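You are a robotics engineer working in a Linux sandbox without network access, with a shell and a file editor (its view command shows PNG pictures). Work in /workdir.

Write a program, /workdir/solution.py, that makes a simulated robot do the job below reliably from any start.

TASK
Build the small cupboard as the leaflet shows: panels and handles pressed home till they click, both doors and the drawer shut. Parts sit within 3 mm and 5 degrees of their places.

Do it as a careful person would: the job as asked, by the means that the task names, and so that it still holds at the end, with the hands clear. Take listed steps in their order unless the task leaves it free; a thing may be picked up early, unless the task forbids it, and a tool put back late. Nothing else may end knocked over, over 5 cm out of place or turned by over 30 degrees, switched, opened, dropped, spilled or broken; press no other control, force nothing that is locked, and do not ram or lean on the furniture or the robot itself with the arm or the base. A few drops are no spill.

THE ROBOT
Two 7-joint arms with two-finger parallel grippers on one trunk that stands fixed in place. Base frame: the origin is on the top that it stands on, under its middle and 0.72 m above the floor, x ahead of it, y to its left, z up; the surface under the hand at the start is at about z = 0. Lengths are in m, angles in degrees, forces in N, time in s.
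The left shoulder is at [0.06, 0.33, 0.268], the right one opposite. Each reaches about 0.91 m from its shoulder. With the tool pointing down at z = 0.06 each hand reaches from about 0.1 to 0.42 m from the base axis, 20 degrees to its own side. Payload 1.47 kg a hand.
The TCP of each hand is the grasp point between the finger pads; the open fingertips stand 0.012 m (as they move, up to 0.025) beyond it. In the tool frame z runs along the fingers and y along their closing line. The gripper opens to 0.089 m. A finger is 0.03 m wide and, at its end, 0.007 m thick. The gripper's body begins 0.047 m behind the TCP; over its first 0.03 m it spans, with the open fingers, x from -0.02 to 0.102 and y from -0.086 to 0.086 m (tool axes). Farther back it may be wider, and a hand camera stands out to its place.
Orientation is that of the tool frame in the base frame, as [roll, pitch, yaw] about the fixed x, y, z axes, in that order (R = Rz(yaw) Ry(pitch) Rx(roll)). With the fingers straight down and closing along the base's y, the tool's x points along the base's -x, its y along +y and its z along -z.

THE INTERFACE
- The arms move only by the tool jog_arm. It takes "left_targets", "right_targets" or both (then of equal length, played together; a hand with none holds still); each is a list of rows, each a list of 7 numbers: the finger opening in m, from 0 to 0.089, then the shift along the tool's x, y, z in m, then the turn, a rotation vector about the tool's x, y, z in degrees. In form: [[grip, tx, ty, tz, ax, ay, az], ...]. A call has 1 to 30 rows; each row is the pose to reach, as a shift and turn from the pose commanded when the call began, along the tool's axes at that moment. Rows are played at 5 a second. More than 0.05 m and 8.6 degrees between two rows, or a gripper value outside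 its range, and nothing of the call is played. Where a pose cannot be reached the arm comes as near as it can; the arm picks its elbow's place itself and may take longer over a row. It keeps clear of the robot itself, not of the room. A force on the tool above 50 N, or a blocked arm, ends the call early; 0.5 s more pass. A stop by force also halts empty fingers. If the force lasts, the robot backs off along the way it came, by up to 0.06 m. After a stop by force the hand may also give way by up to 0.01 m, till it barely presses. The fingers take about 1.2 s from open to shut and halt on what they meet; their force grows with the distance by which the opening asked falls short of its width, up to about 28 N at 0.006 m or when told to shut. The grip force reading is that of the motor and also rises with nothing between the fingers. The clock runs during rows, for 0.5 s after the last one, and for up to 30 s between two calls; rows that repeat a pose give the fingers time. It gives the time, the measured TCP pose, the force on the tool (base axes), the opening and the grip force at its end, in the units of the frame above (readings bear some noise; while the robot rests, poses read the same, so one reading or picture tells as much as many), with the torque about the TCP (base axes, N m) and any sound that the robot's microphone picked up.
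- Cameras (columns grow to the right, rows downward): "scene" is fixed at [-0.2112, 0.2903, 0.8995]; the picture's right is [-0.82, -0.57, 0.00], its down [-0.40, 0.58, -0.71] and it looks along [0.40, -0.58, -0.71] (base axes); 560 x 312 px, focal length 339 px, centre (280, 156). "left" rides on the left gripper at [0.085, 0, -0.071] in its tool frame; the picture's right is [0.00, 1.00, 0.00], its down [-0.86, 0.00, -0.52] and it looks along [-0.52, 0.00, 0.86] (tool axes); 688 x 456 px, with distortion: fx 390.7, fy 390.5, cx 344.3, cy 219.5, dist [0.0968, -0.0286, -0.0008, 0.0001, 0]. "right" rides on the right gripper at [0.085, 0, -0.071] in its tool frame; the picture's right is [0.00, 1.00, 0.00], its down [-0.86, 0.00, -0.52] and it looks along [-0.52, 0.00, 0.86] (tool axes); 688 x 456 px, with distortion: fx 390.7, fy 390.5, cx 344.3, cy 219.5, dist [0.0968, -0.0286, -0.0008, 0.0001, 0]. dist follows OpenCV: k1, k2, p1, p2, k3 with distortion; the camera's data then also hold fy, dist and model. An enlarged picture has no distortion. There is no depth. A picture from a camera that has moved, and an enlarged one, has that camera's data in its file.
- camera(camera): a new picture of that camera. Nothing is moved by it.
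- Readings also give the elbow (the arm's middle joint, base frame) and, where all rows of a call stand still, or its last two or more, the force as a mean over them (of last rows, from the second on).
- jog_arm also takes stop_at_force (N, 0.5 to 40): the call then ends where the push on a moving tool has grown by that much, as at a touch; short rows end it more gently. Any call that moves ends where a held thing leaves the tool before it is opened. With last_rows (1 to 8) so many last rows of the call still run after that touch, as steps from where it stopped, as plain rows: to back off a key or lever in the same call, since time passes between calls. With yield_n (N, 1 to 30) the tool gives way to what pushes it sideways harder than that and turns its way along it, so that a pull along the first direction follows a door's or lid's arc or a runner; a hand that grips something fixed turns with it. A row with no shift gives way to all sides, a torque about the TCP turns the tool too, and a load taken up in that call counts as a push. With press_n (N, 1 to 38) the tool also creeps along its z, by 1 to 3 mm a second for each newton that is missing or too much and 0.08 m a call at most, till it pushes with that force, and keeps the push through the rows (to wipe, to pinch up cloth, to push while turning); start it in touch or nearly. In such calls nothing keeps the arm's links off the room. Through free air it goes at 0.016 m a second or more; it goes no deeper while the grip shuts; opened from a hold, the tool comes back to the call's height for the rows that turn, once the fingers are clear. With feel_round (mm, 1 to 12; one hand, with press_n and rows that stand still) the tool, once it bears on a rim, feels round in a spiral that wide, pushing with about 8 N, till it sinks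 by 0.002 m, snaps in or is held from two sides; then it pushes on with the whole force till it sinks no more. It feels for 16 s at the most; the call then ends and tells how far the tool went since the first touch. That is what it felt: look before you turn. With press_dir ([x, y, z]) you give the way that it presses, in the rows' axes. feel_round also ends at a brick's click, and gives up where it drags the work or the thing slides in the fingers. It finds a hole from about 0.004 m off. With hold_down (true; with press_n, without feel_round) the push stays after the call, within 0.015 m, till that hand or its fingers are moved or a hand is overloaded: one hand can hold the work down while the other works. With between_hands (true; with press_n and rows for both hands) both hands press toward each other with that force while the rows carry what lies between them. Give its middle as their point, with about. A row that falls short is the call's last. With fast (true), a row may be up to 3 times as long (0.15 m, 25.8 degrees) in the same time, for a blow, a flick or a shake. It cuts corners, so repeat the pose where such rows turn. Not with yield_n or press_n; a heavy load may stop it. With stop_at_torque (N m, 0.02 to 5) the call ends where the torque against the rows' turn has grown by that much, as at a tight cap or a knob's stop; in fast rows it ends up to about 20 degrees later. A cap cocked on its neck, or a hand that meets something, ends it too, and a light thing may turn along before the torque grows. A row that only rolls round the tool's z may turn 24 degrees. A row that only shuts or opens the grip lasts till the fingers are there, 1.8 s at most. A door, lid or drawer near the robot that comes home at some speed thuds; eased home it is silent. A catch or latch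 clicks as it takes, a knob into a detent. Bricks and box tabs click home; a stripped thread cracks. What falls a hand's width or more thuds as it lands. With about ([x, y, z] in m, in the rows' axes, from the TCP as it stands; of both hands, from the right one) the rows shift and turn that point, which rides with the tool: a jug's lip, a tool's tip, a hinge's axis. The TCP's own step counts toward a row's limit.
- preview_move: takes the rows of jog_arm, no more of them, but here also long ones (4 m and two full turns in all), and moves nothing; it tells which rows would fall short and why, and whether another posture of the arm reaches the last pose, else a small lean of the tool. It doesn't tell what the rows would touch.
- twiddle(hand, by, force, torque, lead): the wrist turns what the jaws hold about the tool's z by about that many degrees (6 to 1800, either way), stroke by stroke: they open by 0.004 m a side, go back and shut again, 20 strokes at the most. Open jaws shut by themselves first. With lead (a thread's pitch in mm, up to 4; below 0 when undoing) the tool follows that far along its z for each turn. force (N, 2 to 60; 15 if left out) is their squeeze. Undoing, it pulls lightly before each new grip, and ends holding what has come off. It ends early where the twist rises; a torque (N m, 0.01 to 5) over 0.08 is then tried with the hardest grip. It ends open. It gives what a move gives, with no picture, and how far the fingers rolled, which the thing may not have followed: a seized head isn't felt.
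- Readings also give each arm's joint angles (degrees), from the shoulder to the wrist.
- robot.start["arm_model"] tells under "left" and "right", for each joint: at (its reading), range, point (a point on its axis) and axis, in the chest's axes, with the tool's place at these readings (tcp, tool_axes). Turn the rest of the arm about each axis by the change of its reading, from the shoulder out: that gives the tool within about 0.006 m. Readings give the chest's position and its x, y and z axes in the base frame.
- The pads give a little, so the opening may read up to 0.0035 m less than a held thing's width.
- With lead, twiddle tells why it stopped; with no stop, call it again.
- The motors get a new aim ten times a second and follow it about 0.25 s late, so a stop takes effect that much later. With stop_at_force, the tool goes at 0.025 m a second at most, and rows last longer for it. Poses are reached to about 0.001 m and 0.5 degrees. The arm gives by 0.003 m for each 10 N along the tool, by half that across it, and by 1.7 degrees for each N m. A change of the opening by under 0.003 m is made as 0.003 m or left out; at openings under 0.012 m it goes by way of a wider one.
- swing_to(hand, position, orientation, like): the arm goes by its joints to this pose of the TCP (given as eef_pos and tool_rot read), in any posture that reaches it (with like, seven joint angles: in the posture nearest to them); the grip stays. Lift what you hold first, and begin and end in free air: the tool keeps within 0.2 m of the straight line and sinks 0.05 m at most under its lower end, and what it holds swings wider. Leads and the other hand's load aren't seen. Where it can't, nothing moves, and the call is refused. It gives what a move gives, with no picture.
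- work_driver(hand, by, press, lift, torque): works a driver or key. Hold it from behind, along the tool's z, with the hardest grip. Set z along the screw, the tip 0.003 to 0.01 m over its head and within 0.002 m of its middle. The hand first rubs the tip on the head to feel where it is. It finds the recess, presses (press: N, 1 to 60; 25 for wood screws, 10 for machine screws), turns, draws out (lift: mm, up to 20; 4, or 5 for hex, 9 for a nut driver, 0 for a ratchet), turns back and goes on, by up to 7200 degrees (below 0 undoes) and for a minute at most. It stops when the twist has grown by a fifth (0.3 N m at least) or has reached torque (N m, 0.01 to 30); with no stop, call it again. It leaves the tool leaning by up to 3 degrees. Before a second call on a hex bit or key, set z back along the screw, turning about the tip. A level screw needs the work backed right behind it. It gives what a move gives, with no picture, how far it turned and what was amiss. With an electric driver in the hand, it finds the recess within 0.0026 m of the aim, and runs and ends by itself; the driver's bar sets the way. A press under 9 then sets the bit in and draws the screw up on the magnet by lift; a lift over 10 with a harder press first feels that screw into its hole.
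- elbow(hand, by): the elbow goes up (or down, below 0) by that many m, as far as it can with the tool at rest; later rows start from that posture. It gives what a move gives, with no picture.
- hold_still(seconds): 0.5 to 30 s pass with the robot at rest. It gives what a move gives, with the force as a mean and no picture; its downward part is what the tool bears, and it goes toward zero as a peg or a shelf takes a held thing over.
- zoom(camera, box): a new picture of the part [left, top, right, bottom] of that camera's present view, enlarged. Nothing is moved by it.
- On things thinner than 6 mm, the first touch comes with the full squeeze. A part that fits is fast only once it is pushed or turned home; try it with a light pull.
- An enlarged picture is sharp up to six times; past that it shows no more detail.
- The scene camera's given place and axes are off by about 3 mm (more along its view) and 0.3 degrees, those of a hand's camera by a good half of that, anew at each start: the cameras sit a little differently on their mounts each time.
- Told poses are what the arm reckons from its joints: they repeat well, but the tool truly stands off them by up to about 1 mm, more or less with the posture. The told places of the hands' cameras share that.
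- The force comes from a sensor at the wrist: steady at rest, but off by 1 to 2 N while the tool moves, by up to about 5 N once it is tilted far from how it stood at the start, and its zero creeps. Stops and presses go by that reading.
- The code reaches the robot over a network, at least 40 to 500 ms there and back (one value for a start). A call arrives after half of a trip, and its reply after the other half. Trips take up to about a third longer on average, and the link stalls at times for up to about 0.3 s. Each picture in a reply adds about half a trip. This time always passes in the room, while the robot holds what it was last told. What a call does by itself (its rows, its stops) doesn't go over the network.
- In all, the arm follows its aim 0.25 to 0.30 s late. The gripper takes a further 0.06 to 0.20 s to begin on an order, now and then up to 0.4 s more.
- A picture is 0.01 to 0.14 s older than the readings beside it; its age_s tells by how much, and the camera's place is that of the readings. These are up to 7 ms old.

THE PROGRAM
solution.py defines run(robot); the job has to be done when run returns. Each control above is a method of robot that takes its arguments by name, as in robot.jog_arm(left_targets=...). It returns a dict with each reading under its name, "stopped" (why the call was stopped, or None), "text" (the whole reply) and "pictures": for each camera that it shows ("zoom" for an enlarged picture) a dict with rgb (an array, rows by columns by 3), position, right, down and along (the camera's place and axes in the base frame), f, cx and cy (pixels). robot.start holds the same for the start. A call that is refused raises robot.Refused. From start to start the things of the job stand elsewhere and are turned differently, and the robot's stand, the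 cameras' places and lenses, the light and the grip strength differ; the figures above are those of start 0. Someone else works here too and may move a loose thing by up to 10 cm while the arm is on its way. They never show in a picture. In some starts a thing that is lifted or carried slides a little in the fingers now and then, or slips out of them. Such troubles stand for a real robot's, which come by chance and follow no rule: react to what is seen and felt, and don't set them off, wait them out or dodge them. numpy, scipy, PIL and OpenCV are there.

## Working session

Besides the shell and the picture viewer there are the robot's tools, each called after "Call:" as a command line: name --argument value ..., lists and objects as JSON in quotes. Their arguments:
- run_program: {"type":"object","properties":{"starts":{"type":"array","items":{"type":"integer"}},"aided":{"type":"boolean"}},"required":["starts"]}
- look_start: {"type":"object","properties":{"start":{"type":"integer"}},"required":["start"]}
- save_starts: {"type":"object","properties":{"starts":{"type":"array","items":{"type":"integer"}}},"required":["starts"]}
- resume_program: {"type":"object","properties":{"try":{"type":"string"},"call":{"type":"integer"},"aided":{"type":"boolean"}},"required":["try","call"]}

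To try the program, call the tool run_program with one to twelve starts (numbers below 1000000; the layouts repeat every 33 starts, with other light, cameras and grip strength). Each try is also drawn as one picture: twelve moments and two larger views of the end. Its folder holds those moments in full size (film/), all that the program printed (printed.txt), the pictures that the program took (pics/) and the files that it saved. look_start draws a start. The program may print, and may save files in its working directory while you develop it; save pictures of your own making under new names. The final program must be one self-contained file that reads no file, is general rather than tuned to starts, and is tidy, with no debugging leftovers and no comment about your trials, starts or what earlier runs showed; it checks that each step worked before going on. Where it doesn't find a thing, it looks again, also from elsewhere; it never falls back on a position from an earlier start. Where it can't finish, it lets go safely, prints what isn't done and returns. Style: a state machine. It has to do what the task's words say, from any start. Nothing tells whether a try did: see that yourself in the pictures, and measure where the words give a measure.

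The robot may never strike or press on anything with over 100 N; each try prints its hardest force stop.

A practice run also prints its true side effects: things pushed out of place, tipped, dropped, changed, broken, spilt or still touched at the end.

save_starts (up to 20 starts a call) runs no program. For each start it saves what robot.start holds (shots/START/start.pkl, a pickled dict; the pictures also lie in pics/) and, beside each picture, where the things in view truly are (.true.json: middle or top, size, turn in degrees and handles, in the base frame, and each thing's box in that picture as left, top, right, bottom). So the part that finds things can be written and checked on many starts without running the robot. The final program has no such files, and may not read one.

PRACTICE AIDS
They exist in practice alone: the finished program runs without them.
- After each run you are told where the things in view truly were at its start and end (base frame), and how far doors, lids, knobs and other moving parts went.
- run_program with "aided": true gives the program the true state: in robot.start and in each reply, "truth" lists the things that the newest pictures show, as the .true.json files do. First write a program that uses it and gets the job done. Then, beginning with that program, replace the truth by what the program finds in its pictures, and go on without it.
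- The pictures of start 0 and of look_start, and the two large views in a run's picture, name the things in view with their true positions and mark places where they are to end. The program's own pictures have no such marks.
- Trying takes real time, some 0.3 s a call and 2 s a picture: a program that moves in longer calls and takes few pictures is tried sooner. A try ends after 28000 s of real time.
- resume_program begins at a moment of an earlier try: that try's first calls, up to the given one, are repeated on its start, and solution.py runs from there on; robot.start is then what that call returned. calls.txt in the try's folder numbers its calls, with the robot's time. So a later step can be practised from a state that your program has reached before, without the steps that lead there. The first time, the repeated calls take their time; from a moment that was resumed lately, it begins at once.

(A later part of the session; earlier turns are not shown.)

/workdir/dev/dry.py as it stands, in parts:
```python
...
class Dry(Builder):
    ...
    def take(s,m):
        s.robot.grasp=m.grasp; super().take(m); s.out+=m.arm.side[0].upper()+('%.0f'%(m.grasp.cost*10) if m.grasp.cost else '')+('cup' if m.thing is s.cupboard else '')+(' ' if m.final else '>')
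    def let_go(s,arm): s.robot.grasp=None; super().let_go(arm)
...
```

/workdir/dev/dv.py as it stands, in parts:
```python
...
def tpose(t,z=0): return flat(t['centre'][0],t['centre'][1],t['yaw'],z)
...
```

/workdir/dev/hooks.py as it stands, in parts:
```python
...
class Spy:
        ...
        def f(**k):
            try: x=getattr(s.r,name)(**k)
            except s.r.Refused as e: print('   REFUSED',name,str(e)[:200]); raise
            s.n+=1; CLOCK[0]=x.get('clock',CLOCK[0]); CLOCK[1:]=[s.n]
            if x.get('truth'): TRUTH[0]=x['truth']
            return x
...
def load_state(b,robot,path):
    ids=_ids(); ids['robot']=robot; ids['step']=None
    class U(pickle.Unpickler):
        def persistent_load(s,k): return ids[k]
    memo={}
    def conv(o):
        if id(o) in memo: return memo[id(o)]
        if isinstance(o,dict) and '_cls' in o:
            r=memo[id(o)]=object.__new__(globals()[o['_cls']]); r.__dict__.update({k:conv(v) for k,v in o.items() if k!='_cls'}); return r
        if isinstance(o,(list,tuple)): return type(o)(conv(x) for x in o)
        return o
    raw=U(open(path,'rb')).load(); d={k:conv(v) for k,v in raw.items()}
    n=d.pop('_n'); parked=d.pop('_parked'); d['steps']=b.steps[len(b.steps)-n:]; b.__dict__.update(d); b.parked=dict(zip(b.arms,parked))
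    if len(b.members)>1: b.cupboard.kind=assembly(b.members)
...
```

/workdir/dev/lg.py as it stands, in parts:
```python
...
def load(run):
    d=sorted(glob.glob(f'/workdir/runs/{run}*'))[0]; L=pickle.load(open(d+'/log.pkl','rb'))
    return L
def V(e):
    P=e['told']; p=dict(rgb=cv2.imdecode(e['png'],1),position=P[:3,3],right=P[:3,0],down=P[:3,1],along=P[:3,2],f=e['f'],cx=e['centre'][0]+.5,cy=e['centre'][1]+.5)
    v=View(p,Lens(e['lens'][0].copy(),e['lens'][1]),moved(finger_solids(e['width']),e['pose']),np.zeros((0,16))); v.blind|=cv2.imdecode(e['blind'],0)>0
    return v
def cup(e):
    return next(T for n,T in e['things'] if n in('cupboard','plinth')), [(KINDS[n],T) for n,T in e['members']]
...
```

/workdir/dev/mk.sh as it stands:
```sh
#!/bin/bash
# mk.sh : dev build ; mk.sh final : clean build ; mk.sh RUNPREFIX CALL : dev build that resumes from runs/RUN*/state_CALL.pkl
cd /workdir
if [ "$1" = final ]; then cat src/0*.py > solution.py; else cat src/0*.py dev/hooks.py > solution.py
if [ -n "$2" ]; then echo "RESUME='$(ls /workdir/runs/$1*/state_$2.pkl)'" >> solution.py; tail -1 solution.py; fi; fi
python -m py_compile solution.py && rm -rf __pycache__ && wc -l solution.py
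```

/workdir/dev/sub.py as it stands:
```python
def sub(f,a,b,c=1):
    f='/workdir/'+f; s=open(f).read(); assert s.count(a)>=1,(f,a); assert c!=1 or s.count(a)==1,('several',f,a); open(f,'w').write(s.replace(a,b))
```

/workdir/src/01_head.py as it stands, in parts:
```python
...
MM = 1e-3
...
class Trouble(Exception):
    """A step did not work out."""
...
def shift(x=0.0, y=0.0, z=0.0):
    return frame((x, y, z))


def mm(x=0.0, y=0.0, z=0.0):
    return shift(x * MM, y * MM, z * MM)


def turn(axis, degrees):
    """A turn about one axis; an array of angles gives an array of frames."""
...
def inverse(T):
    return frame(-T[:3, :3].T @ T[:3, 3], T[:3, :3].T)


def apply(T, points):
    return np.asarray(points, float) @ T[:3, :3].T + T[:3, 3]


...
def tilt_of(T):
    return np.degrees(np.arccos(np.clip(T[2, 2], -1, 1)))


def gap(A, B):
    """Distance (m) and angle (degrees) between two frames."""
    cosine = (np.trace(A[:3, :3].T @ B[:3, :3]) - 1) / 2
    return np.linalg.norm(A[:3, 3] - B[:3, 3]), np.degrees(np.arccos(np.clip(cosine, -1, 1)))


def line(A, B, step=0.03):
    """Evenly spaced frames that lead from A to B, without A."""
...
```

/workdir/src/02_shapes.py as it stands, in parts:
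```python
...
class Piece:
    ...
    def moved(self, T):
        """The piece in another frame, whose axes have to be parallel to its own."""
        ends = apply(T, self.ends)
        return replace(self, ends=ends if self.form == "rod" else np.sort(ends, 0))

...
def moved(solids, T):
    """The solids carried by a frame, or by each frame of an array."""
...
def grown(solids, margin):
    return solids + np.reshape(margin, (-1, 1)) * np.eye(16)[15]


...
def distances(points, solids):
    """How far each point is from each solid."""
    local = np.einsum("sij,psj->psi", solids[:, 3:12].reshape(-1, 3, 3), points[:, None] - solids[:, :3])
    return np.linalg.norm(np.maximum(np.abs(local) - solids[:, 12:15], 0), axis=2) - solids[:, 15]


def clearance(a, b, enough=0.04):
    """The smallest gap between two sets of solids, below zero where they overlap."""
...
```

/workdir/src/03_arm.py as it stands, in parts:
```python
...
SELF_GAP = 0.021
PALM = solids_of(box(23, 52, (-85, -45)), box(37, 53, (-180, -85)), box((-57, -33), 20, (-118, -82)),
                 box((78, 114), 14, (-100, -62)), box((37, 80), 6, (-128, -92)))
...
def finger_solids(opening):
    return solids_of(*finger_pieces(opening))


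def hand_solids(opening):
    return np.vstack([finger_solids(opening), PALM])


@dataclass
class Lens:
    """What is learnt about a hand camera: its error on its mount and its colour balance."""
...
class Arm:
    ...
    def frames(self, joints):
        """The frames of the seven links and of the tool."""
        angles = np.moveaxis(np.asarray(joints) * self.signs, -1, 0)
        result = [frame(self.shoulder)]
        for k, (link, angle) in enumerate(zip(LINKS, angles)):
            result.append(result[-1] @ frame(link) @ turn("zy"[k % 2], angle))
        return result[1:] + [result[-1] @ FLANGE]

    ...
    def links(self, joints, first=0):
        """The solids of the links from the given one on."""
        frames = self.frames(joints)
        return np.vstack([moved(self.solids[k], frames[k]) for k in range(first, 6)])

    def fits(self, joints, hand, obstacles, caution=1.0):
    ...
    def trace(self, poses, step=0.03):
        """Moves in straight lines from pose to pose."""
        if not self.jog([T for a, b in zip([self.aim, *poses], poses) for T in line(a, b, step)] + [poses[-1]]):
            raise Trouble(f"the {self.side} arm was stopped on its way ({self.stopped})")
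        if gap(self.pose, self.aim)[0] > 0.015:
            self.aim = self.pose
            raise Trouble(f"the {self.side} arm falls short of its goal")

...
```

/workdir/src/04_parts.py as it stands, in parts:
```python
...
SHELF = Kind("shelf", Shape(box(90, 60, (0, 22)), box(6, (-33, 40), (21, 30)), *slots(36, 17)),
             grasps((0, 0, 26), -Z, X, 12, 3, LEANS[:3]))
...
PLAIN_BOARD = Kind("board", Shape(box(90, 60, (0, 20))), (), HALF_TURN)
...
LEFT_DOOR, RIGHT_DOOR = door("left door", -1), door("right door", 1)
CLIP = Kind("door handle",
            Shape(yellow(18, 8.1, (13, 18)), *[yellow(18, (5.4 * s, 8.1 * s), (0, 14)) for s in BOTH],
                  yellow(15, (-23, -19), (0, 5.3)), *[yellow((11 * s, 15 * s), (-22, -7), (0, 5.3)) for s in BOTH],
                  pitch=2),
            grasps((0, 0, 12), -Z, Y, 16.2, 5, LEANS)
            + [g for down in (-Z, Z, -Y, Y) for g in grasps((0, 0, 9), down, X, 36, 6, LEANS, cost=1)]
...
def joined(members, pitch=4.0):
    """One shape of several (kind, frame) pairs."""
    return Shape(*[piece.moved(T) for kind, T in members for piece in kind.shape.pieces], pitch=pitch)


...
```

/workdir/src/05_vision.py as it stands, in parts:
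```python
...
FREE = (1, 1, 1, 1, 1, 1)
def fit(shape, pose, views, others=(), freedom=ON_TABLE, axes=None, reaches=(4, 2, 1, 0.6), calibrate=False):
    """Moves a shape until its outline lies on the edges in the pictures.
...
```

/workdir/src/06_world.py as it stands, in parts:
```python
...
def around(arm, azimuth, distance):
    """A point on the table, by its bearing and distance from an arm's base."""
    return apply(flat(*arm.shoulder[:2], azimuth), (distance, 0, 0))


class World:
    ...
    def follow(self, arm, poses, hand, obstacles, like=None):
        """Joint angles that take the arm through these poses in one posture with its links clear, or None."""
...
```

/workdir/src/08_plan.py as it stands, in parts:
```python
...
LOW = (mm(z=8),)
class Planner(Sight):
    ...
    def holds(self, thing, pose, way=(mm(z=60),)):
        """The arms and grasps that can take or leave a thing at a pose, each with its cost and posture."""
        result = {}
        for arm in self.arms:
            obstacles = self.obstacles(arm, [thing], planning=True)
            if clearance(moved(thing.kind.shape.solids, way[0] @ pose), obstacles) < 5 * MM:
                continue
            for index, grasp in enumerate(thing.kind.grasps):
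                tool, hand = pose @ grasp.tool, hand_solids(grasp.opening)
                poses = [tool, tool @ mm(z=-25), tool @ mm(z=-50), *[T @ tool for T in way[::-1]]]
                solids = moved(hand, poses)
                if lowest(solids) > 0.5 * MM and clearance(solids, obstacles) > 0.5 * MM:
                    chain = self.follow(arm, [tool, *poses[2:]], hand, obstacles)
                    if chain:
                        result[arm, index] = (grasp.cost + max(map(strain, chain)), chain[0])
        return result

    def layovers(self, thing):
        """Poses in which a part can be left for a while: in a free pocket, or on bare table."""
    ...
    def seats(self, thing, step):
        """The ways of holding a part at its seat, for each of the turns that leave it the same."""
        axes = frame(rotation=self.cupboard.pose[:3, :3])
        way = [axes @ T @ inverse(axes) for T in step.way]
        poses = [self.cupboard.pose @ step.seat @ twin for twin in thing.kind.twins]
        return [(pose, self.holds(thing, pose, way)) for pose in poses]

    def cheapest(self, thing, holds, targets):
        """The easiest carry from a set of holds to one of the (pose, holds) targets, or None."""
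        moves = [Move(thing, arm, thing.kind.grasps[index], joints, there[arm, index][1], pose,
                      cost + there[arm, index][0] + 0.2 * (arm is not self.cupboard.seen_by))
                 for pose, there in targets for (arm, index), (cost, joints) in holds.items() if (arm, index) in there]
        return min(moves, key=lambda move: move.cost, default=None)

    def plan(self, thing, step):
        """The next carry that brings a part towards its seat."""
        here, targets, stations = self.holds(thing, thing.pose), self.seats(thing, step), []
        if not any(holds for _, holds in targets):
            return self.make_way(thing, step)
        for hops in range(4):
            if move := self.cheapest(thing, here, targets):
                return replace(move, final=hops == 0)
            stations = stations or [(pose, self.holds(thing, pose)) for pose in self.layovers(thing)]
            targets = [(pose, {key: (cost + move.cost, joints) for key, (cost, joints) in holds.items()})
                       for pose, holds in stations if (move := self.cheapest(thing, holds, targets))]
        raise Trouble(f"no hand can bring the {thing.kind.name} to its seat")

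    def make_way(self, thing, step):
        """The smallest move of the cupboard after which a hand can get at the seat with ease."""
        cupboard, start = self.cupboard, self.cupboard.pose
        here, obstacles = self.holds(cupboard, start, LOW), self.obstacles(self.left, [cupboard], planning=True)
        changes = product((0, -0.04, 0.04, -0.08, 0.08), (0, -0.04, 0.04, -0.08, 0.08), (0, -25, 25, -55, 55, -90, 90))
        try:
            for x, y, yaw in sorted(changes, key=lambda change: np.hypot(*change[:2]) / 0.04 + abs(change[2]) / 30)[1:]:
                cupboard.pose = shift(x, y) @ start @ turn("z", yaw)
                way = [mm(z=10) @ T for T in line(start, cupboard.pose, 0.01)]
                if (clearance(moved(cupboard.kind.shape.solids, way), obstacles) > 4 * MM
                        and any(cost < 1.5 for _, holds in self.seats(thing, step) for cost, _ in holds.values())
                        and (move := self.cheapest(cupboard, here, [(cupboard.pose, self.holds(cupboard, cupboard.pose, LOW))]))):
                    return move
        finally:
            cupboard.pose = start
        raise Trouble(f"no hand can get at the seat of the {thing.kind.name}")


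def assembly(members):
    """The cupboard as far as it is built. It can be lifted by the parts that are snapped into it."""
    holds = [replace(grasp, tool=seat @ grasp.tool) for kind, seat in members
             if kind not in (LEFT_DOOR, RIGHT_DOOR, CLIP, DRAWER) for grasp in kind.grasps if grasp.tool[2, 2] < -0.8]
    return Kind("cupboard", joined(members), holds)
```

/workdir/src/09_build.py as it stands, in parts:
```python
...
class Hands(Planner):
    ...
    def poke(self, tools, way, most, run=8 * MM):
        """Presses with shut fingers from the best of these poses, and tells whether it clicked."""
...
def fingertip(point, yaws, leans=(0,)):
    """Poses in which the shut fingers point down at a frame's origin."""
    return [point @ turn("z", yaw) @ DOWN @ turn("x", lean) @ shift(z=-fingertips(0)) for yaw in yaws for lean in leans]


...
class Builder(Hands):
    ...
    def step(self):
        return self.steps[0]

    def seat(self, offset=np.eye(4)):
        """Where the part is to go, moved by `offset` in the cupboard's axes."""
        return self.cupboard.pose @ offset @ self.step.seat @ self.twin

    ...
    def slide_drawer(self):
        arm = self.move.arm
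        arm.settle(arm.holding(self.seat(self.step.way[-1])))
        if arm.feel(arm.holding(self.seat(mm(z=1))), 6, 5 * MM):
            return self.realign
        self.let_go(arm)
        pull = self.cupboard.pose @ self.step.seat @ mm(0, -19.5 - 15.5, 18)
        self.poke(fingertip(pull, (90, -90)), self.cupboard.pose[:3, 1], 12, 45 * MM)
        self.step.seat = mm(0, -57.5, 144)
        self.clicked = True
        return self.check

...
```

```bash
cd /workdir && python - <<'E'
import sys; sys.path.insert(0,'dev')
from sub import sub
sub('src/03_arm.py','''        frames = self.frames(joints)
        for k in (0, 1, 3):''','''        frames = self.frames(joints)
        hand = np.vstack([hand[:HAND_SIZE], grown(hand[HAND_SIZE:], (3 * MM - SELF_GAP) * caution)])
        for k in (0, 1, 3):''')
sub('src/03_arm.py','''    return np.vstack([finger_solids(opening), PALM])
''','''    return np.vstack([finger_solids(opening), PALM])


HAND_SIZE = len(hand_solids(0))
''')
sub('src/08_plan.py','''                    chain = self.follow(arm, [tool, *poses[2:]], hand, obstacles)
''','''                    loaded = np.vstack([hand, moved(thing.kind.shape.solids, inverse(grasp.tool))])
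                    chain = self.follow(arm, [tool, *poses[2:]], loaded, obstacles)
''')
s=open('src/08_plan.py').read()
i=s.index('    def plan(self'); j=s.index('def assembly(')
s=s[:i]+'''    def plan(self, thing, step):
        """The next carry that brings a part towards its seat."""
        here, targets, stations = self.holds(thing, thing.pose), self.seats(thing, step), []
        if move := self.make_way(thing, step, least(targets)):
            return move
        for hops in range(4):
            if move := self.cheapest(thing, here, targets):
                return replace(move, final=hops == 0)
            stations = stations or [(pose, self.holds(thing, pose)) for pose in self.layovers(thing)]
            targets = [(pose, {key: (cost + move.cost, joints) for key, (cost, joints) in holds.items()})
                       for pose, holds in stations if (move := self.cheapest(thing, holds, targets))]
        raise Trouble(f"no hand can bring the {thing.kind.name} to its seat")

    def cramped(self):
        """How much too near the cupboard stands to a shoulder, which would sweep over it."""
        footprint = moved(PLAIN_BOARD.shape.solids, self.cupboard.pose)
        return max(0, 0.165 - distances(np.array([around(arm, 0, 0) for arm in self.arms]), footprint).min())

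    def make_way(self, thing, step, effort):
        """The smallest move of the cupboard that makes the work on it plainly easier, or None."""
        cupboard, start = self.cupboard, self.cupboard.pose
        bother = min(effort, 9) + 30 * self.cramped()
        if bother < 1.2 or (step.kind in (RIGHT_DOOR, CLIP, SHELF) and effort < 9):
            return None
        here, obstacles = self.holds(cupboard, start, LOW), self.obstacles(self.left, [cupboard], planning=True)
        shifts, tries = np.arange(-4, 5) * 0.025, 25 if effort < 9 else 200
        changes = sorted(product(shifts, shifts, (0, -20, 20, -45, 45, -90, 90)),
                         key=lambda change: np.hypot(*change[:2]) / 0.04 + abs(change[2]) / 30)
        try:
            for x, y, yaw in changes[1:] if here else ():
                cupboard.pose = shift(x, y) @ start @ turn("z", yaw)
                way = [mm(z=10) @ T for T in line(start, cupboard.pose, 0.01)]
                limit = min(bother / 2, 2) - 30 * self.cramped()
                if limit > 0.3 and tries and clearance(moved(cupboard.kind.shape.solids, way), obstacles) > 5 * MM:
                    tries -= 1
                    if least(self.seats(thing, step)) < limit and (move := self.cheapest(
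                            cupboard, here, [(cupboard.pose, self.holds(cupboard, cupboard.pose, LOW))])):
                        return move
        finally:
            cupboard.pose = start
        return None


def least(targets):
    """The lowest cost among (pose, holds) pairs."""
    return min((cost for _, holds in targets for cost, _ in holds.values()), default=np.inf)


'''+s[j:]
open('src/08_plan.py','w').write(s)
sub('dev/dry.py',"('cup' if m.thing is s.cupboard else '')","('cup(%.0f,%.0f)'%(gap(m.goal,m.thing.pose)[0]*1000,gap(m.goal,m.thing.pose)[1]) if m.thing is s.cupboard else '')")
E
cat > dev/dryall.sh <<'E'
#!/bin/bash
export OMP_NUM_THREADS=1 OPENBLAS_NUM_THREADS=1; cd /workdir
(python -W ignore dev/dry.py $(seq $1 2 $2) > /tmp/a.txt & python -W ignore dev/dry.py $(seq $(($1+1)) 2 $2) > /tmp/b.txt; wait); cat /tmp/a.txt /tmp/b.txt | sed 's/calls.*slow [0-9.]*//' | cut -c1-150 > /tmp/c.txt
E
chmod +x dev/dryall.sh; dev/dryall.sh 0 32; grep -B1 -E "^  |cup|left [1-9]" /tmp/c.txt | grep -E "^  |cup|left [1-9]|^ ?[0-9]+ "
```

```text
 8 L L L L L L R R R R L R R>R R | left 0  cpu 20 
      LINKS in fetch>take>settle>slide>trace door handle 
      LINKS in fetch>take>feel door handle 
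      LINKS in fetch>take>grip door handle 
      LINKS in fetch>take>slide>trace door handle
10 L Lcup(35,0)>Lcup(35,0)>L L L L R R R10 R R R R R>R R | left 0  cpu 27
14 L L L L L R R L R R L L R10>L R | left 0  cpu 29
16 L Lcup(50,0)>Lcup(25,45)>L R Rcup(0,45)>L R R R R R R R R R>R Rcup(25,0)>Lcup(0,20)>R | left 0  cpu 37
18 L L Lcup(25,0)>R Rcup(25,0)>L R R R R R R R R R>R Rcup(25,0)>R>R10 | left 1  cpu 36 
        at run > slide_drawer > poke 
        at run > choose > choose > plan 
      Trouble: no hand can get there to press. 
      Trouble: no hand can bring the drawer to its seat.
20 L L R R R R R R R R R R R>R R | left 0  cpu 18
22 L L L L L R ? R L R L L L>L Lcup(50,0)>R | left 0  cpu 22
28 R R R R R R R10 L R R R10 R R>R R | left 0  cpu 17
30 L L L L R ? ? R L L18 L L L>L Lcup(0,20)>Rcup(25,0)>L10 | left 0  cpu 22
 1 R L L R R R R R R R R R R>R R | left 0  cpu 23
 3 R Rcup(25,90)>L Lcup(25,0)>R Rcup(25,0)>L R R R R R L R R R>R Rcup(25,0)>R10 | left 0  cpu 36 
      SHORT in lay_over>put_down>let_go>slide>trace tall side
 7 L L L L L R R L L R L L R>L R | left 0  cpu 21
 9 L Lcup(50,0)>L R R R R R R10 R R R R R>R R | left 0  cpu 23
17 L L R R R R R L L L R R R>R R | left 0  cpu 22
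19 L Lcup(35,0)>L L L R R R R R R R R R>R Rcup(0,20)>Lcup(35,0)>R | left 0  cpu 23
21 R R L L L R ? R R R L L L10>L R | left 0  cpu 24
23 L R R R R R R R R R R R R>R Rcup(25,0)>R | left 0  cpu 20
27 L R R R R R R R R R R R R>R R | left 0  cpu 17
29 L Lcup(50,0)>R R R R R R R R R R8 R R>R R | left 0  cpu 20 
      CAL2 in measure tall back
```

```bash
cd /workdir
python - <<'E'
import sys; sys.path.insert(0,'dev')
from sub import sub
s=open('src/08_plan.py').read()
i=s.index('    def make_way(self'); j=s.index('def least(')
s=s[:i]+'''    def make_way(self, thing, step, effort):
        """The smallest move of the cupboard after which the work on it is easy, or at least possible; or None."""
        cupboard, start = self.cupboard, self.cupboard.pose
        if effort < np.inf and (effort + 30 * self.cramped() < 1.5 or step.kind in (RIGHT_DOOR, CLIP, SHELF)):
            return None
        here, obstacles = self.holds(cupboard, start, LOW), self.obstacles(self.left, [cupboard], planning=True)
        shifts, best, tries = np.arange(-4, 5) * 0.025, (np.inf if effort == np.inf else 1.0, None), 60
        changes = sorted(product(shifts, shifts, (0, -20, 20, -45, 45, -90, 90)),
                         key=lambda change: np.hypot(*change[:2]) / 0.04 + abs(change[2]) / 30)
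        for x, y, yaw in changes[1:] if here else ():
            cupboard.pose = goal = shift(x, y) @ start @ turn("z", yaw)
            way = [mm(z=10) @ T for T in line(start, goal, 0.01)]
            if 30 * self.cramped() + 0.2 < best[0] and clearance(moved(cupboard.kind.shape.solids, way), obstacles) > 5 * MM:
                bother, tries = least(self.seats(thing, step)) + 30 * self.cramped(), tries - 1
                if bother < best[0] and (move := self.cheapest(cupboard, here, [(goal, self.holds(cupboard, goal, LOW))])):
                    best = bother, move
                if best[0] < 1 or (tries < 0 and best[0] < np.inf):
                    break
        cupboard.pose = start
        return best[1]


'''+s[j:]
open('src/08_plan.py','w').write(s)
sub('src/09_build.py','''        self.poke(fingertip(pull, (90, -90)), self.cupboard.pose[:3, 1], 12, 45 * MM)''','''        self.poke([tool for lean in (20, 45) for tool in fingertip(pull @ mm(0, 8, 6) @ turn("x", lean), (0, 90, 180, 270))],
                  self.cupboard.pose[:3, 1], 12, 42 * MM)''')
E
dev/mk.sh 021 434; dev/dryall.sh 0 32; grep -E "^  |cup|left [1-9]" /tmp/c.txt
```

```text
RESUME='/workdir/runs/021_start40/state_434.pkl'
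1985 solution.py
      LINKS in fetch>take>settle>slide>trace door handle 
      LINKS in fetch>take>feel door handle 
      LINKS in fetch>take>grip door handle 
      LINKS in fetch>take>slide>trace door handle
10 L Lcup(56,0)>R R R R R R R10 R R R R R>R R | left 0  cpu 23
16 L Lcup(90,0)>R R L L R R R R R R R R>R R | left 0  cpu 32
18 L L Lcup(25,0)>R R R R R R R R R R R>R Rcup(25,20)>R | left 0  cpu 21
      LINKS in slide_drawer>poke>travel>trace drawer 
      LINKS in slide_drawer>poke>settle>slide>trace drawer 
      LINKS in slide_drawer>poke>feel drawer 
      LINKS in slide_drawer>poke>slide>trace drawer 
      LINKS 
        at run > check > inspect > go_looking > travel > route > route 
        at run > finish > park 
      Trouble: the right arm finds no free way. 
      Trouble: the right arm cannot get out of the way.
22 L L L L L R ? R L R L L L>L Lcup(50,0)>R | left 0  cpu 23
30 L L L L R ? ? R L L18 L L L>L Lcup(0,20)>R10 | left 0  cpu 18
 3 R Rcup(50,90)>L R R R R R R R L R R R>R Rcup(25,20)>R | left 0  cpu 25 
      SHORT in lay_over>put_down>slide>trace tall side 
      SHORT in lay_over>put_down>feel tall side 
      SHORT in lay_over>put_down>let_go>grip tall side 
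      SHORT in lay_over>put_down>let_go>slide>trace tall side
 9 L Lcup(50,0)>L R R R R R R10 R R R R R>R R | left 0  cpu 24
19 L L Lcup(25,0)>L Lcup(25,0)>L R R R R R R R R R>R Rcup(35,0)>R | left 1  cpu 30 
        at run > slide_drawer > poke 
        at run > choose > choose > plan 
      Trouble: no hand can get there to press. 
      Trouble: no hand can bring the drawer to its seat.
23 L R R R R R R R R R R R R>R Rcup(25,0)>R | left 0  cpu 17
29 L Lcup(50,0)>R R R R R R R R R R8 R R>R R | left 0  cpu 21 
      CAL2 in measure tall back
```

```bash
cd /workdir && python - <<'E'
import sys; sys.path.insert(0,'dev')
from sub import sub
sub('dev/hooks.py',"b.__dict__.update(d); b.parked=dict(zip(b.arms,parked))","fresh=b.arms; parked=[b.parked[a] for a in fresh]; b.__dict__.update(d); b.parked=dict(zip(b.arms,parked))\n    for a,f in zip(b.arms,fresh): a.__dict__={**f.__dict__,**a.__dict__}")
E
dev/mk.sh 021 434
```

```text
RESUME='/workdir/runs/021_start40/state_434.pkl'
1986 solution.py
```

Call:
resume_program --try "021_start40" --call 434 --aided true

```text
start 40: the program ran to its end; ended at 953 s after 79 calls; force stops 0; side effects: mc bow is still touched; picture: runs/024_start40/film.png
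truly, at the start (base frame, m): small cupboard plinth middle [0.279, 0.104, 0.014], turned 173.0 degrees; left small pink door middle [0.371, 0.396, 0.065], turned -97.0 degrees; right small pink door middle [0.357, 0.273, 0.065], turned -97.0 degrees; small drawer middle [0.586, -0.331, 0.027], turned 84.0 degrees; tall back panel middle [0.473, 0.322, 0.066], turned -97.0 degrees; tall side panel middle [0.426, 0.39, 0.066], turned 173.0 degrees; tall side panel middle [0.411, 0.266, 0.066], turned 173.0 degrees; door handle middle [0.467, -0.264, 0.009], turned -69.0 degrees; door handle middle [0.371, -0.429, 0.009], turned -155.0 degrees; small cupboard shelf middle [0.174, -0.118, 0.015], turned 175.0 degrees; low back panel middle [0.309, 0.341, 0.044], turned -97.0 degrees; low side panel middle [0.262, 0.409, 0.044], turned 173.0 degrees; low side panel middle [0.247, 0.286, 0.044], turned 173.0 degrees; small cupboard top middle [0.392, -0.09, 0.016], turned -15.0 degrees; carrying handle middle [0.197, -0.338, 0.008], turned 115.0 degrees; packing insert middle [0.364, 0.334, 0.014], turned -97.0 degrees
truly, at the end (base frame, m): small cupboard plinth middle [0.278, 0.102, 0.059], turned 172.0 degrees; small drawer middle [0.586, -0.331, 0.027], turned 84.0 degrees; tall back panel middle [0.271, 0.051, 0.117], turned 172.0 degrees; tall side panel middle [0.197, 0.113, 0.118], turned -8.0 degrees; small cupboard shelf middle [0.278, 0.102, 0.183], turned 172.0 degrees; low back panel middle [0.271, 0.051, 0.216], turned 172.0 degrees; low side panel middle [0.197, 0.113, 0.216], turned -8.0 degrees; low side panel middle [0.36, 0.091, 0.216], turned 173.0 degrees; small cupboard top middle [0.279, 0.102, 0.26], turned 172.0 degrees; carrying handle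 middle [0.279, 0.102, 0.288], turned 172.0 degrees; packing insert middle [0.364, 0.334, 0.014], turned -97.0 degrees; small cupboard leaflet middle [0.638, 0.13, 0.133], turned -91.0 degrees
#434 t0 PLAN carrying handle right g9 cost 2.7 final False q [ 49  -7 -45 164 165 -21 -96] -> [-10  43  45 162 -52 -82  59]
  v0 r observe carrying handle [3.  0.  0.1] [ 0.   0.6 -0.1] q0.63 err [ 0.5 -0.6] 0.2 
   #455 r put_down z260.2 F[-1.3  0.5  0. ] w12.0  
   #456 r put_down z245.1 F[-0.8  0.7  0.7] w12.0 row 10: F 
#458 t856 PLAN carrying handle left g0 cost 0.1 final True q [ 52 -25   0 135   0  69  44] -> [ 46 -32   0 138   0  73  38]
  v1 l observe carrying handle [-0.6 -1.1  0. ] [0.  0.  0.1] q0.83 err [-0.1  0.5] 0.2 
   #476 l lower z278.6 F[-0.6  0.1 -0.3] w12.0 row 7: F 
      h5.5 (0, 0)
   #477 l lower z278.4 F[ 0.  -0.1  0.1] w12.0 row 4: F 
      h5.3 (0, 0)
   #478 l lower z274.4 F[-0.4  0.1  0.7] w12.0 row 6: F 
      h1.3 (0, 0)
   #479 l press z274.3 F[-1.2  1.   4.1] w12.0  
   #480 l press z274.2 F[-0.4  0.6 10.2] w12.0  
   #481 l press z274.0 F[ 0.4 -0.2 14.1] w12.0  
   #482 l press z274.0 F[-0.2 -0.8 17.1] w12.0  
   #483 l press z273.2 F[ 0.5  0.7 23.7] w12.0  ['snap']
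Trouble: the left arm falls short of its goal.
Trouble: the left arm falls short of its goal.
   #487 l put_down z282.8 F[ 0.1 -0.4 -9.9] w12.0  
   #488 l put_down z273.8 F[ 0.  -0.5 -9.1] w12.0 row 7: F 
#490 t914 PLAN carrying handle left g0 cost 0.1 final True q [ 52 -25   0 135   0  69  44] -> [ 46 -32   0 138   0  73  38]
  v2 l observe carrying handle [ 1.9 -2.7  0. ] [ 0.   0.  -0.6] q0.69 err [ 2.6 -2.5] -0.4 
   #501 l lower z268.9 F[ 0.  -0.4 -9.6] w11.7  
      h-5.0 (0, 0)
   #503 l lower z269.0 F[ 0.  -0.4 -9.6] w11.7  
      h-4.9 (0, 1.3)
   #506 l lower z269.3 F[ 0.  -0.4 -9.7] w11.7  
      h-4.6 (0, -1.3)
   #508 l lower z269.2 F[ 0.1 -0.4 -9.7] w11.7  
      h-4.7 (1.5, 0)
   #510 l lower z268.9 F[ 0.  -0.3 -9.4] w11.7  
      h-5.0 (-1.5, 0)
Trouble: the carrying handle does not go into its seat.
END calls 513 clock 952 real 265 cpu 10 views 3
```

```bash
cd /workdir && python - <<'E'
import sys; sys.path.insert(0,'dev')
from sub import sub
sub('src/03_arm.py',"if gap(self.pose, self.aim)[0] > 0.015:","if gap(self.pose, self.aim)[0] > 0.012 + MM * np.linalg.norm(self.force):")
E
ls runs/024*/*.pkl; dev/mk.sh 024 458
```

```text
runs/024_start40/log.pkl
runs/024_start40/state_434.pkl
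runs/024_start40/state_458.pkl
runs/024_start40/state_490.pkl
RESUME='/workdir/runs/024_start40/state_458.pkl'
1986 solution.py
```

Call:
resume_program --try "024_start40" --call 458 --aided true

```text
start 40: the program ran to its end; ended at 1046 s after 85 calls; force stops 0; side effects: none; picture: runs/025_start40/film.png
truly, at the start (base frame, m): small cupboard plinth middle [0.279, 0.104, 0.014], turned 173.0 degrees; left small pink door middle [0.371, 0.396, 0.065], turned -97.0 degrees; right small pink door middle [0.357, 0.273, 0.065], turned -97.0 degrees; small drawer middle [0.586, -0.331, 0.027], turned 84.0 degrees; tall back panel middle [0.473, 0.322, 0.066], turned -97.0 degrees; tall side panel middle [0.426, 0.39, 0.066], turned 173.0 degrees; tall side panel middle [0.411, 0.266, 0.066], turned 173.0 degrees; door handle middle [0.467, -0.264, 0.009], turned -69.0 degrees; door handle middle [0.371, -0.429, 0.009], turned -155.0 degrees; small cupboard shelf middle [0.174, -0.118, 0.015], turned 175.0 degrees; low back panel middle [0.309, 0.341, 0.044], turned -97.0 degrees; low side panel middle [0.262, 0.409, 0.044], turned 173.0 degrees; low side panel middle [0.247, 0.286, 0.044], turned 173.0 degrees; small cupboard top middle [0.392, -0.09, 0.016], turned -15.0 degrees; carrying handle middle [0.197, -0.338, 0.008], turned 115.0 degrees; packing insert middle [0.364, 0.334, 0.014], turned -97.0 degrees
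truly, at the end (base frame, m): small cupboard plinth middle [0.277, 0.103, 0.014], turned 172.0 degrees; left small pink door middle [0.326, 0.149, 0.071], turned 173.0 degrees; right small pink door middle [0.241, 0.161, 0.071], turned 172.0 degrees; small drawer middle [0.277, 0.118, 0.17], turned 172.0 degrees; tall back panel middle [0.27, 0.051, 0.072], turned 172.0 degrees; tall side panel middle [0.195, 0.113, 0.072], turned -8.0 degrees; door handle middle [0.31, 0.159, 0.112], turned 172.0 degrees; door handle middle [0.259, 0.166, 0.112], turned 172.0 degrees; small cupboard shelf middle [0.277, 0.103, 0.137], turned 172.0 degrees; low back panel middle [0.27, 0.051, 0.171], turned 172.0 degrees; low side panel middle [0.195, 0.113, 0.171], turned -8.0 degrees; small cupboard top middle [0.277, 0.103, 0.214], turned 172.0 degrees; carrying handle middle [0.277, 0.103, 0.243], turned 172.0 degrees
#458 t0 PLAN carrying handle left g0 cost 0.1 final True q [ 52 -25   0 135   0  69  44] -> [ 46 -32   0 138   0  73  38]
  v0 l observe carrying handle [-0.6 -1.   0. ] [0.  0.  0.1] q0.81 err [-0.1  0.6] 0.1 
   #476 l lower z275.0 F[-0.2 -0.4  1.1] w12.0 row 9: F 
      h1.6 (0, 0)
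   #477 l press z274.7 F[-1.  -0.7  4.1] w12.0  
   #478 l press z274.6 F[ 0.  -0.4  8.9] w12.0  
   #479 l press z274.4 F[ 0.1 -0.4 14.9] w12.0  
   #480 l press z274.2 F[-0.7  0.2 17.9] w12.0  
   #481 l press z273.2 F[ 1.2 -0.8 22.7] w12.0  ['snap']
   #482 l press z273.3 F[-1.5  0.5  4. ] w12.0  
The carrying handle is in. True
  v1 l observe cupboard [-0.4 -3.5  0. ] [ 0.   0.  -0.3] q0.55 err [-0.2 -2.5] -0.3 
   truth: cup [0.5 2.5] -0.3 | carrying  [  0.   0. 243.] y0 t0
#487 t909 PLAN drawer right g0 cost 0.4 final True q [  0  30   0 104   0  44  95] -> [66 20  0 94  0 64 74]
  v2 r observe cupboard [2.6 2.3 0. ] [0.  0.  0.3] q0.59 err [ 2.5 -0.3] 0.0 
#496 t935 PLAN drawer right g0 cost 0.2 final True q [  0  30   0 104   0  44  95] -> [66 20  0 95  0 64 74]
  v3 r observe drawer [-1.3  5.6  0. ] [ 0.   0.  -0.2] q0.91 err [-0.1  2. ] 0.3 
   #511 r slide_drawer z203.1 F[-0.5  0.4 -0.6] w8.1  
   #512 r slide_drawer z202.9 F[ 1.3  0.6 -1. ] w8.1  
   #513 r slide_drawer z202.8 F[0.1 0.2 0. ] w26.5  
   #514 r slide_drawer z253.2 F[ 0.   0.3 -0.1] w26.5  
   #526 l poke z184.9 F[ 0.7 -0.2  0.3] w0.0  
The drawer is in. True
  v4 r observe cupboard [0.3 0.3 0. ] [0.  0.  0.2] q0.56 err [2.8 0. ] 0.3 
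   truth: cup [-2.8  0.3] 0.3 | drawer [  2.1 -14.9 170. ] y0 t0
END calls 543 clock 1046 real 310 cpu 21 views 5
```

View /workdir/runs/025_start40/film.png

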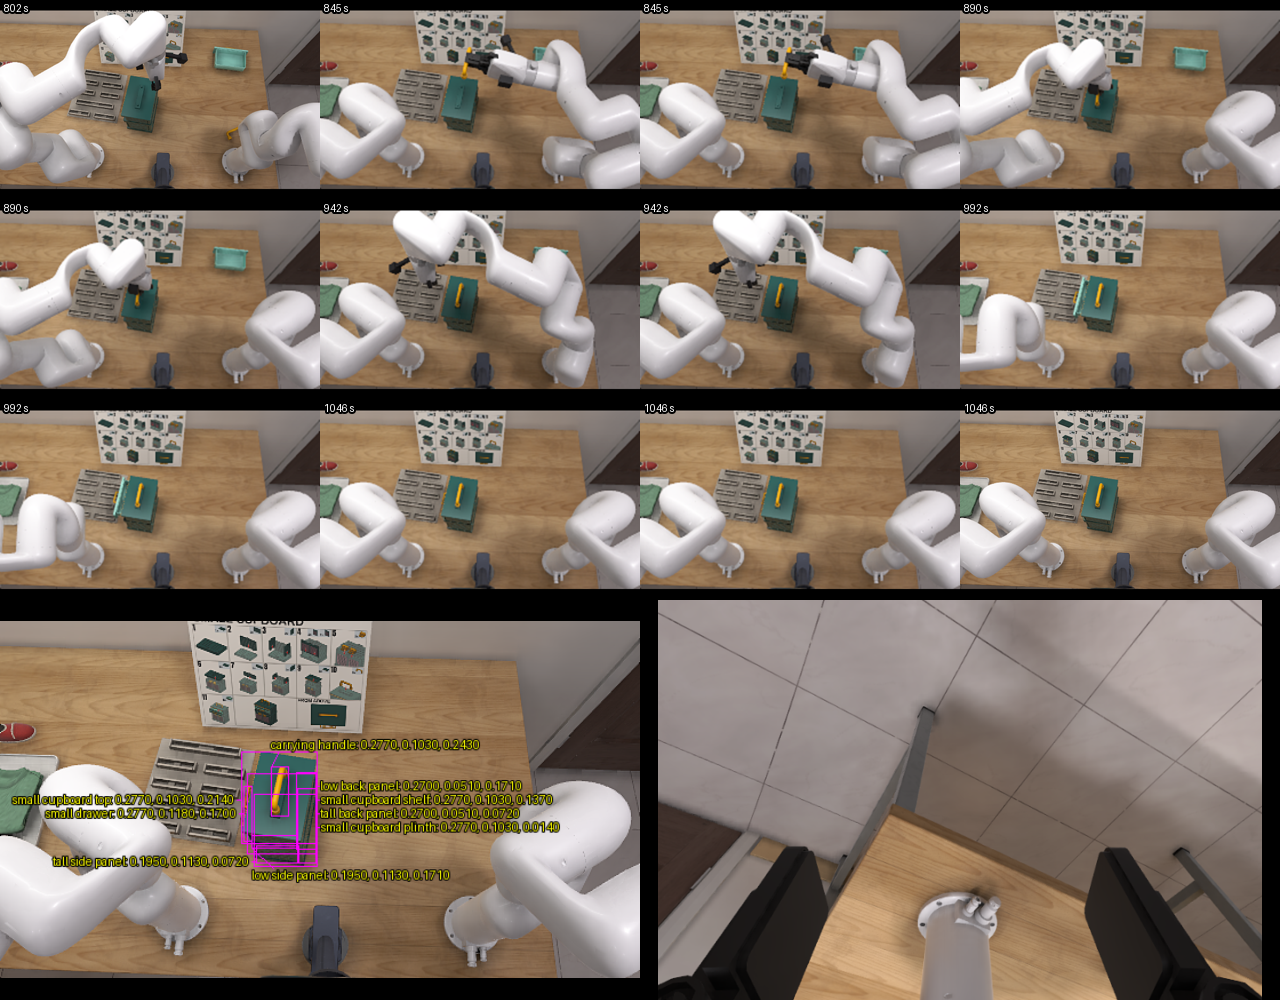

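```bash
cd /workdir; python dev/lg.py 025 3 0.85 1 2 4
```

```text
(no output)
```

View /workdir/dev/m.png

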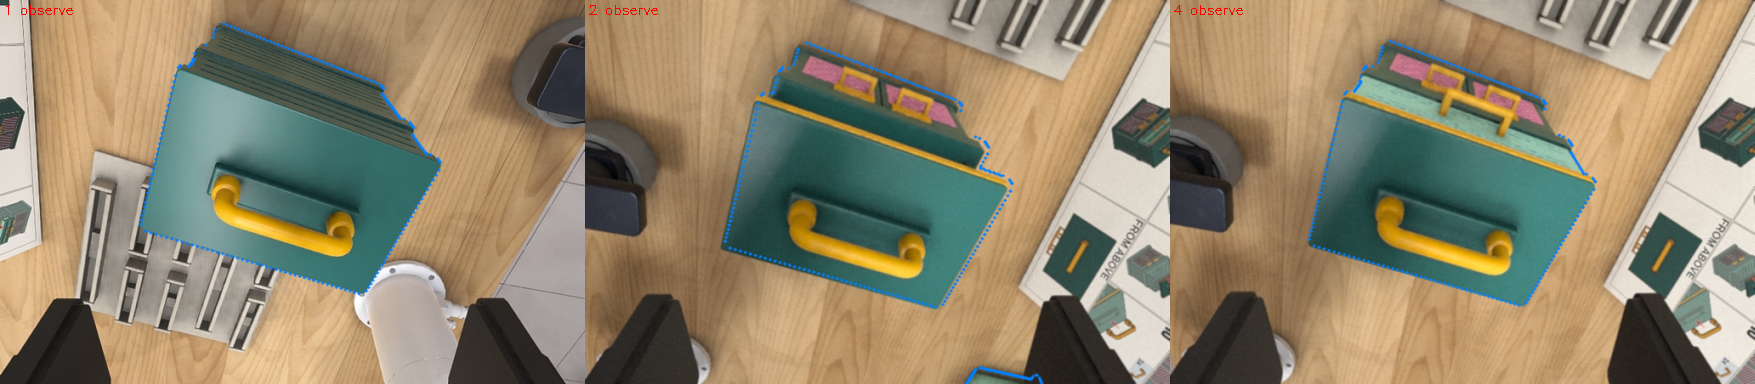

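```bash
cd /workdir && cat > /tmp/a.py <<'E'
exec(open('/workdir/dev/lg.py').read().split("if __name__")[0])
for run in ('017','020','021','025'):
  for e in load(run):
    if e['who'][-1]!='observe' or not e['fits']: continue
    T0,mem=cup(e); T,q,_=max(e['fits'],key=lambda f:f[1])
    if gap(T,T0)[0]>.01 or e['load']: continue
    v=V(e); sh=joined(mem); p=[t for t in e['truth'] if 'plinth' in t['name']]
    if not p: continue
    P=tpose(p[0])
    A,qa=fit(sh,T,[v],(),(1,1,1,0,0,1)); B,qb=fit(sh,T,[v],(),FREE); top=[0,0,sh.bounds[1,2]]
    er=lambda X:(apply(X,top)-apply(P,top))*1000
    print(run,e['n'],e['side'][0],len(mem),'eye',np.int32(apply(inverse(P),v.pose[:3,3])*1000),'q%.2f'%q,er(T)[:2],'| z q%.2f'%qa,er(A),'| free q%.2f'%qb,er(B),'t%.1f'%tilt_of(B))
E
python /tmp/a.py | sed 's/\(\.[0-9]\)[0-9]\([] ]\)/\1\2/g'
```

```text
017 16 l 2 eye [-52 143 349] q0.8 [-0.0 -0.7] | z q0.8 [-0.0 -0.6 -0.4] | free q0.8 [-0.2 -0.9 -0.6] t0.2
017 21 l 3 eye [-51 143 349] q0.8 [-0.0 -0.8] | z q0.7 [-0.0 -0.6 -0.6] | free q0.7 [ 0.0 -0.9 -0.9] t0.3
017 26 l 4 eye [-52 143 349] q0.8 [-0.3 -0.6] | z q0.7 [-0.3 -0.4 -0.6] | free q0.7 [-0.3 -0.5  -0.7] t0.1
017 31 l 5 eye [-47 143 349] q0.7 [-0.5 -0.7] | z q0.7 [-0.5 -0.6 -0.2] | free q0.7 [-0.5  -0.9 -0.2] t0.2
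020 5 l 4 eye [-50 141 349] q0.8 [-0.1 -0.8] | z q0.7 [-0.2  -0.6 -0.4] | free q0.8 [-0.1  -0.8 -0.6] t0.2
020 9 l 5 eye [-51 142 348] q0.8 [-0.4 -0.6] | z q0.8 [-0.4 -0.6 -0.7] | free q0.8 [-0.3 -0.9 -0.7 ] t0.3
020 11 l 6 eye [-52 143 348] q0.7 [-0.1 -0.3] | z q0.8 [-0.1 -0.2 -1.0] | free q0.9 [-0.1 -1.1 -0.7] t0.6
020 12 r 6 eye [  54 -141  354] q0.7 [-2.4 -0.9] | z q0.7 [-2.4 -0.9 -0.  ] | free q0.7 [-2.2  0.3  0.5] t0.6
020 14 r 7 eye [-47 139 356] q0.8 [-2.0 -1.0] | z q0.8 [-2.0 -1.0  0.3] | free q0.7 [-2.2 -3.3 -2.4 ] t3.9
020 16 r 8 eye [-48 137 356] q0.7 [-1.9 -0.3] | z q0.7 [-1.9 -0.4  0.6] | free q0.6 [-1.9 -2.5 -2.3] t3.8
020 17 l 8 eye [-50 134 349] q0.8 [-0.3 -0.4] | z q0.8 [-0.3 -0.3 -0.1] | free q0.8 [-0.3 -1.0 -0.2] t0.4
020 19 l 9 eye [-53 135 371] q0.7 [-0.4 -0.9] | z q0.8 [-0.3 -0.5 -1.0] | free q0.9 [-0.3 -0.8 -0.8] t0.4
020 23 l 10 eye [-50 137 428] q0.6 [-0.5 -1.3 ] | z q0.7 [-0.5 -0.9 -0.9] | free q0.6 [ 0.0 -2.7 -1.9] t1.8
020 25 r 10 eye [-48 141 434] q0.6 [-1.9 -1.4] | z q0.7 [-1.9 -1.2  -0.7] | free q0.6 [-1.6 -2.8 -1.7] t1.7
020 27 r 11 eye [  56 -150  434] q0.6 [-2.6 -1.0] | z q0.6 [-2.6 -1.2 -1.5] | free q0.6 [-2.5 -0.9 -1.3] t0.2
020 29 l 11 eye [-47 136 429] q0.6 [-0.2 -1.1 ] | z q0.7 [-0.3 -0.8 -1.1] | free q0.6 [ 0.6 -1.8  -3.3 ] t1.9
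020 31 l 12 eye [-51 136 427] q0.6 [-0.8 -0.2] | z q0.7 [-0.7  0.1 -1.2] | free q0.6 [ 0.4 -1.0 -1.9] t2.8
021 1 l 13 eye [-51 137 453] q0.6 [-0.3 -0.8] | z q0.7 [-0.3 -0.5 -0.9] | free q0.6 [ 0.0 -1.9 -0.6] t1.4
025 1 l 14 eye [-52 135 485] q0.5 [0.5 2.5 ] | z q0.6 [ 1.3  3.4 -6.9] | free q0.7 [-0.6 -3.2 -0.4] t1.3
025 2 r 14 eye [  52 -155  491] q0.5 [-2.3  0.6] | z q0.6 [-2.4 -0.3 -1.2 ] | free q0.7 [-2.5  1.0 -1.6 ] t1.0
025 4 r 15 eye [  55 -153  491] q0.5 [-2.7  0.3] | z q0.6 [-2.7 -0.4 -0.9] | free q0.7 [-2.8  0.7 -1.5] t1.0
```

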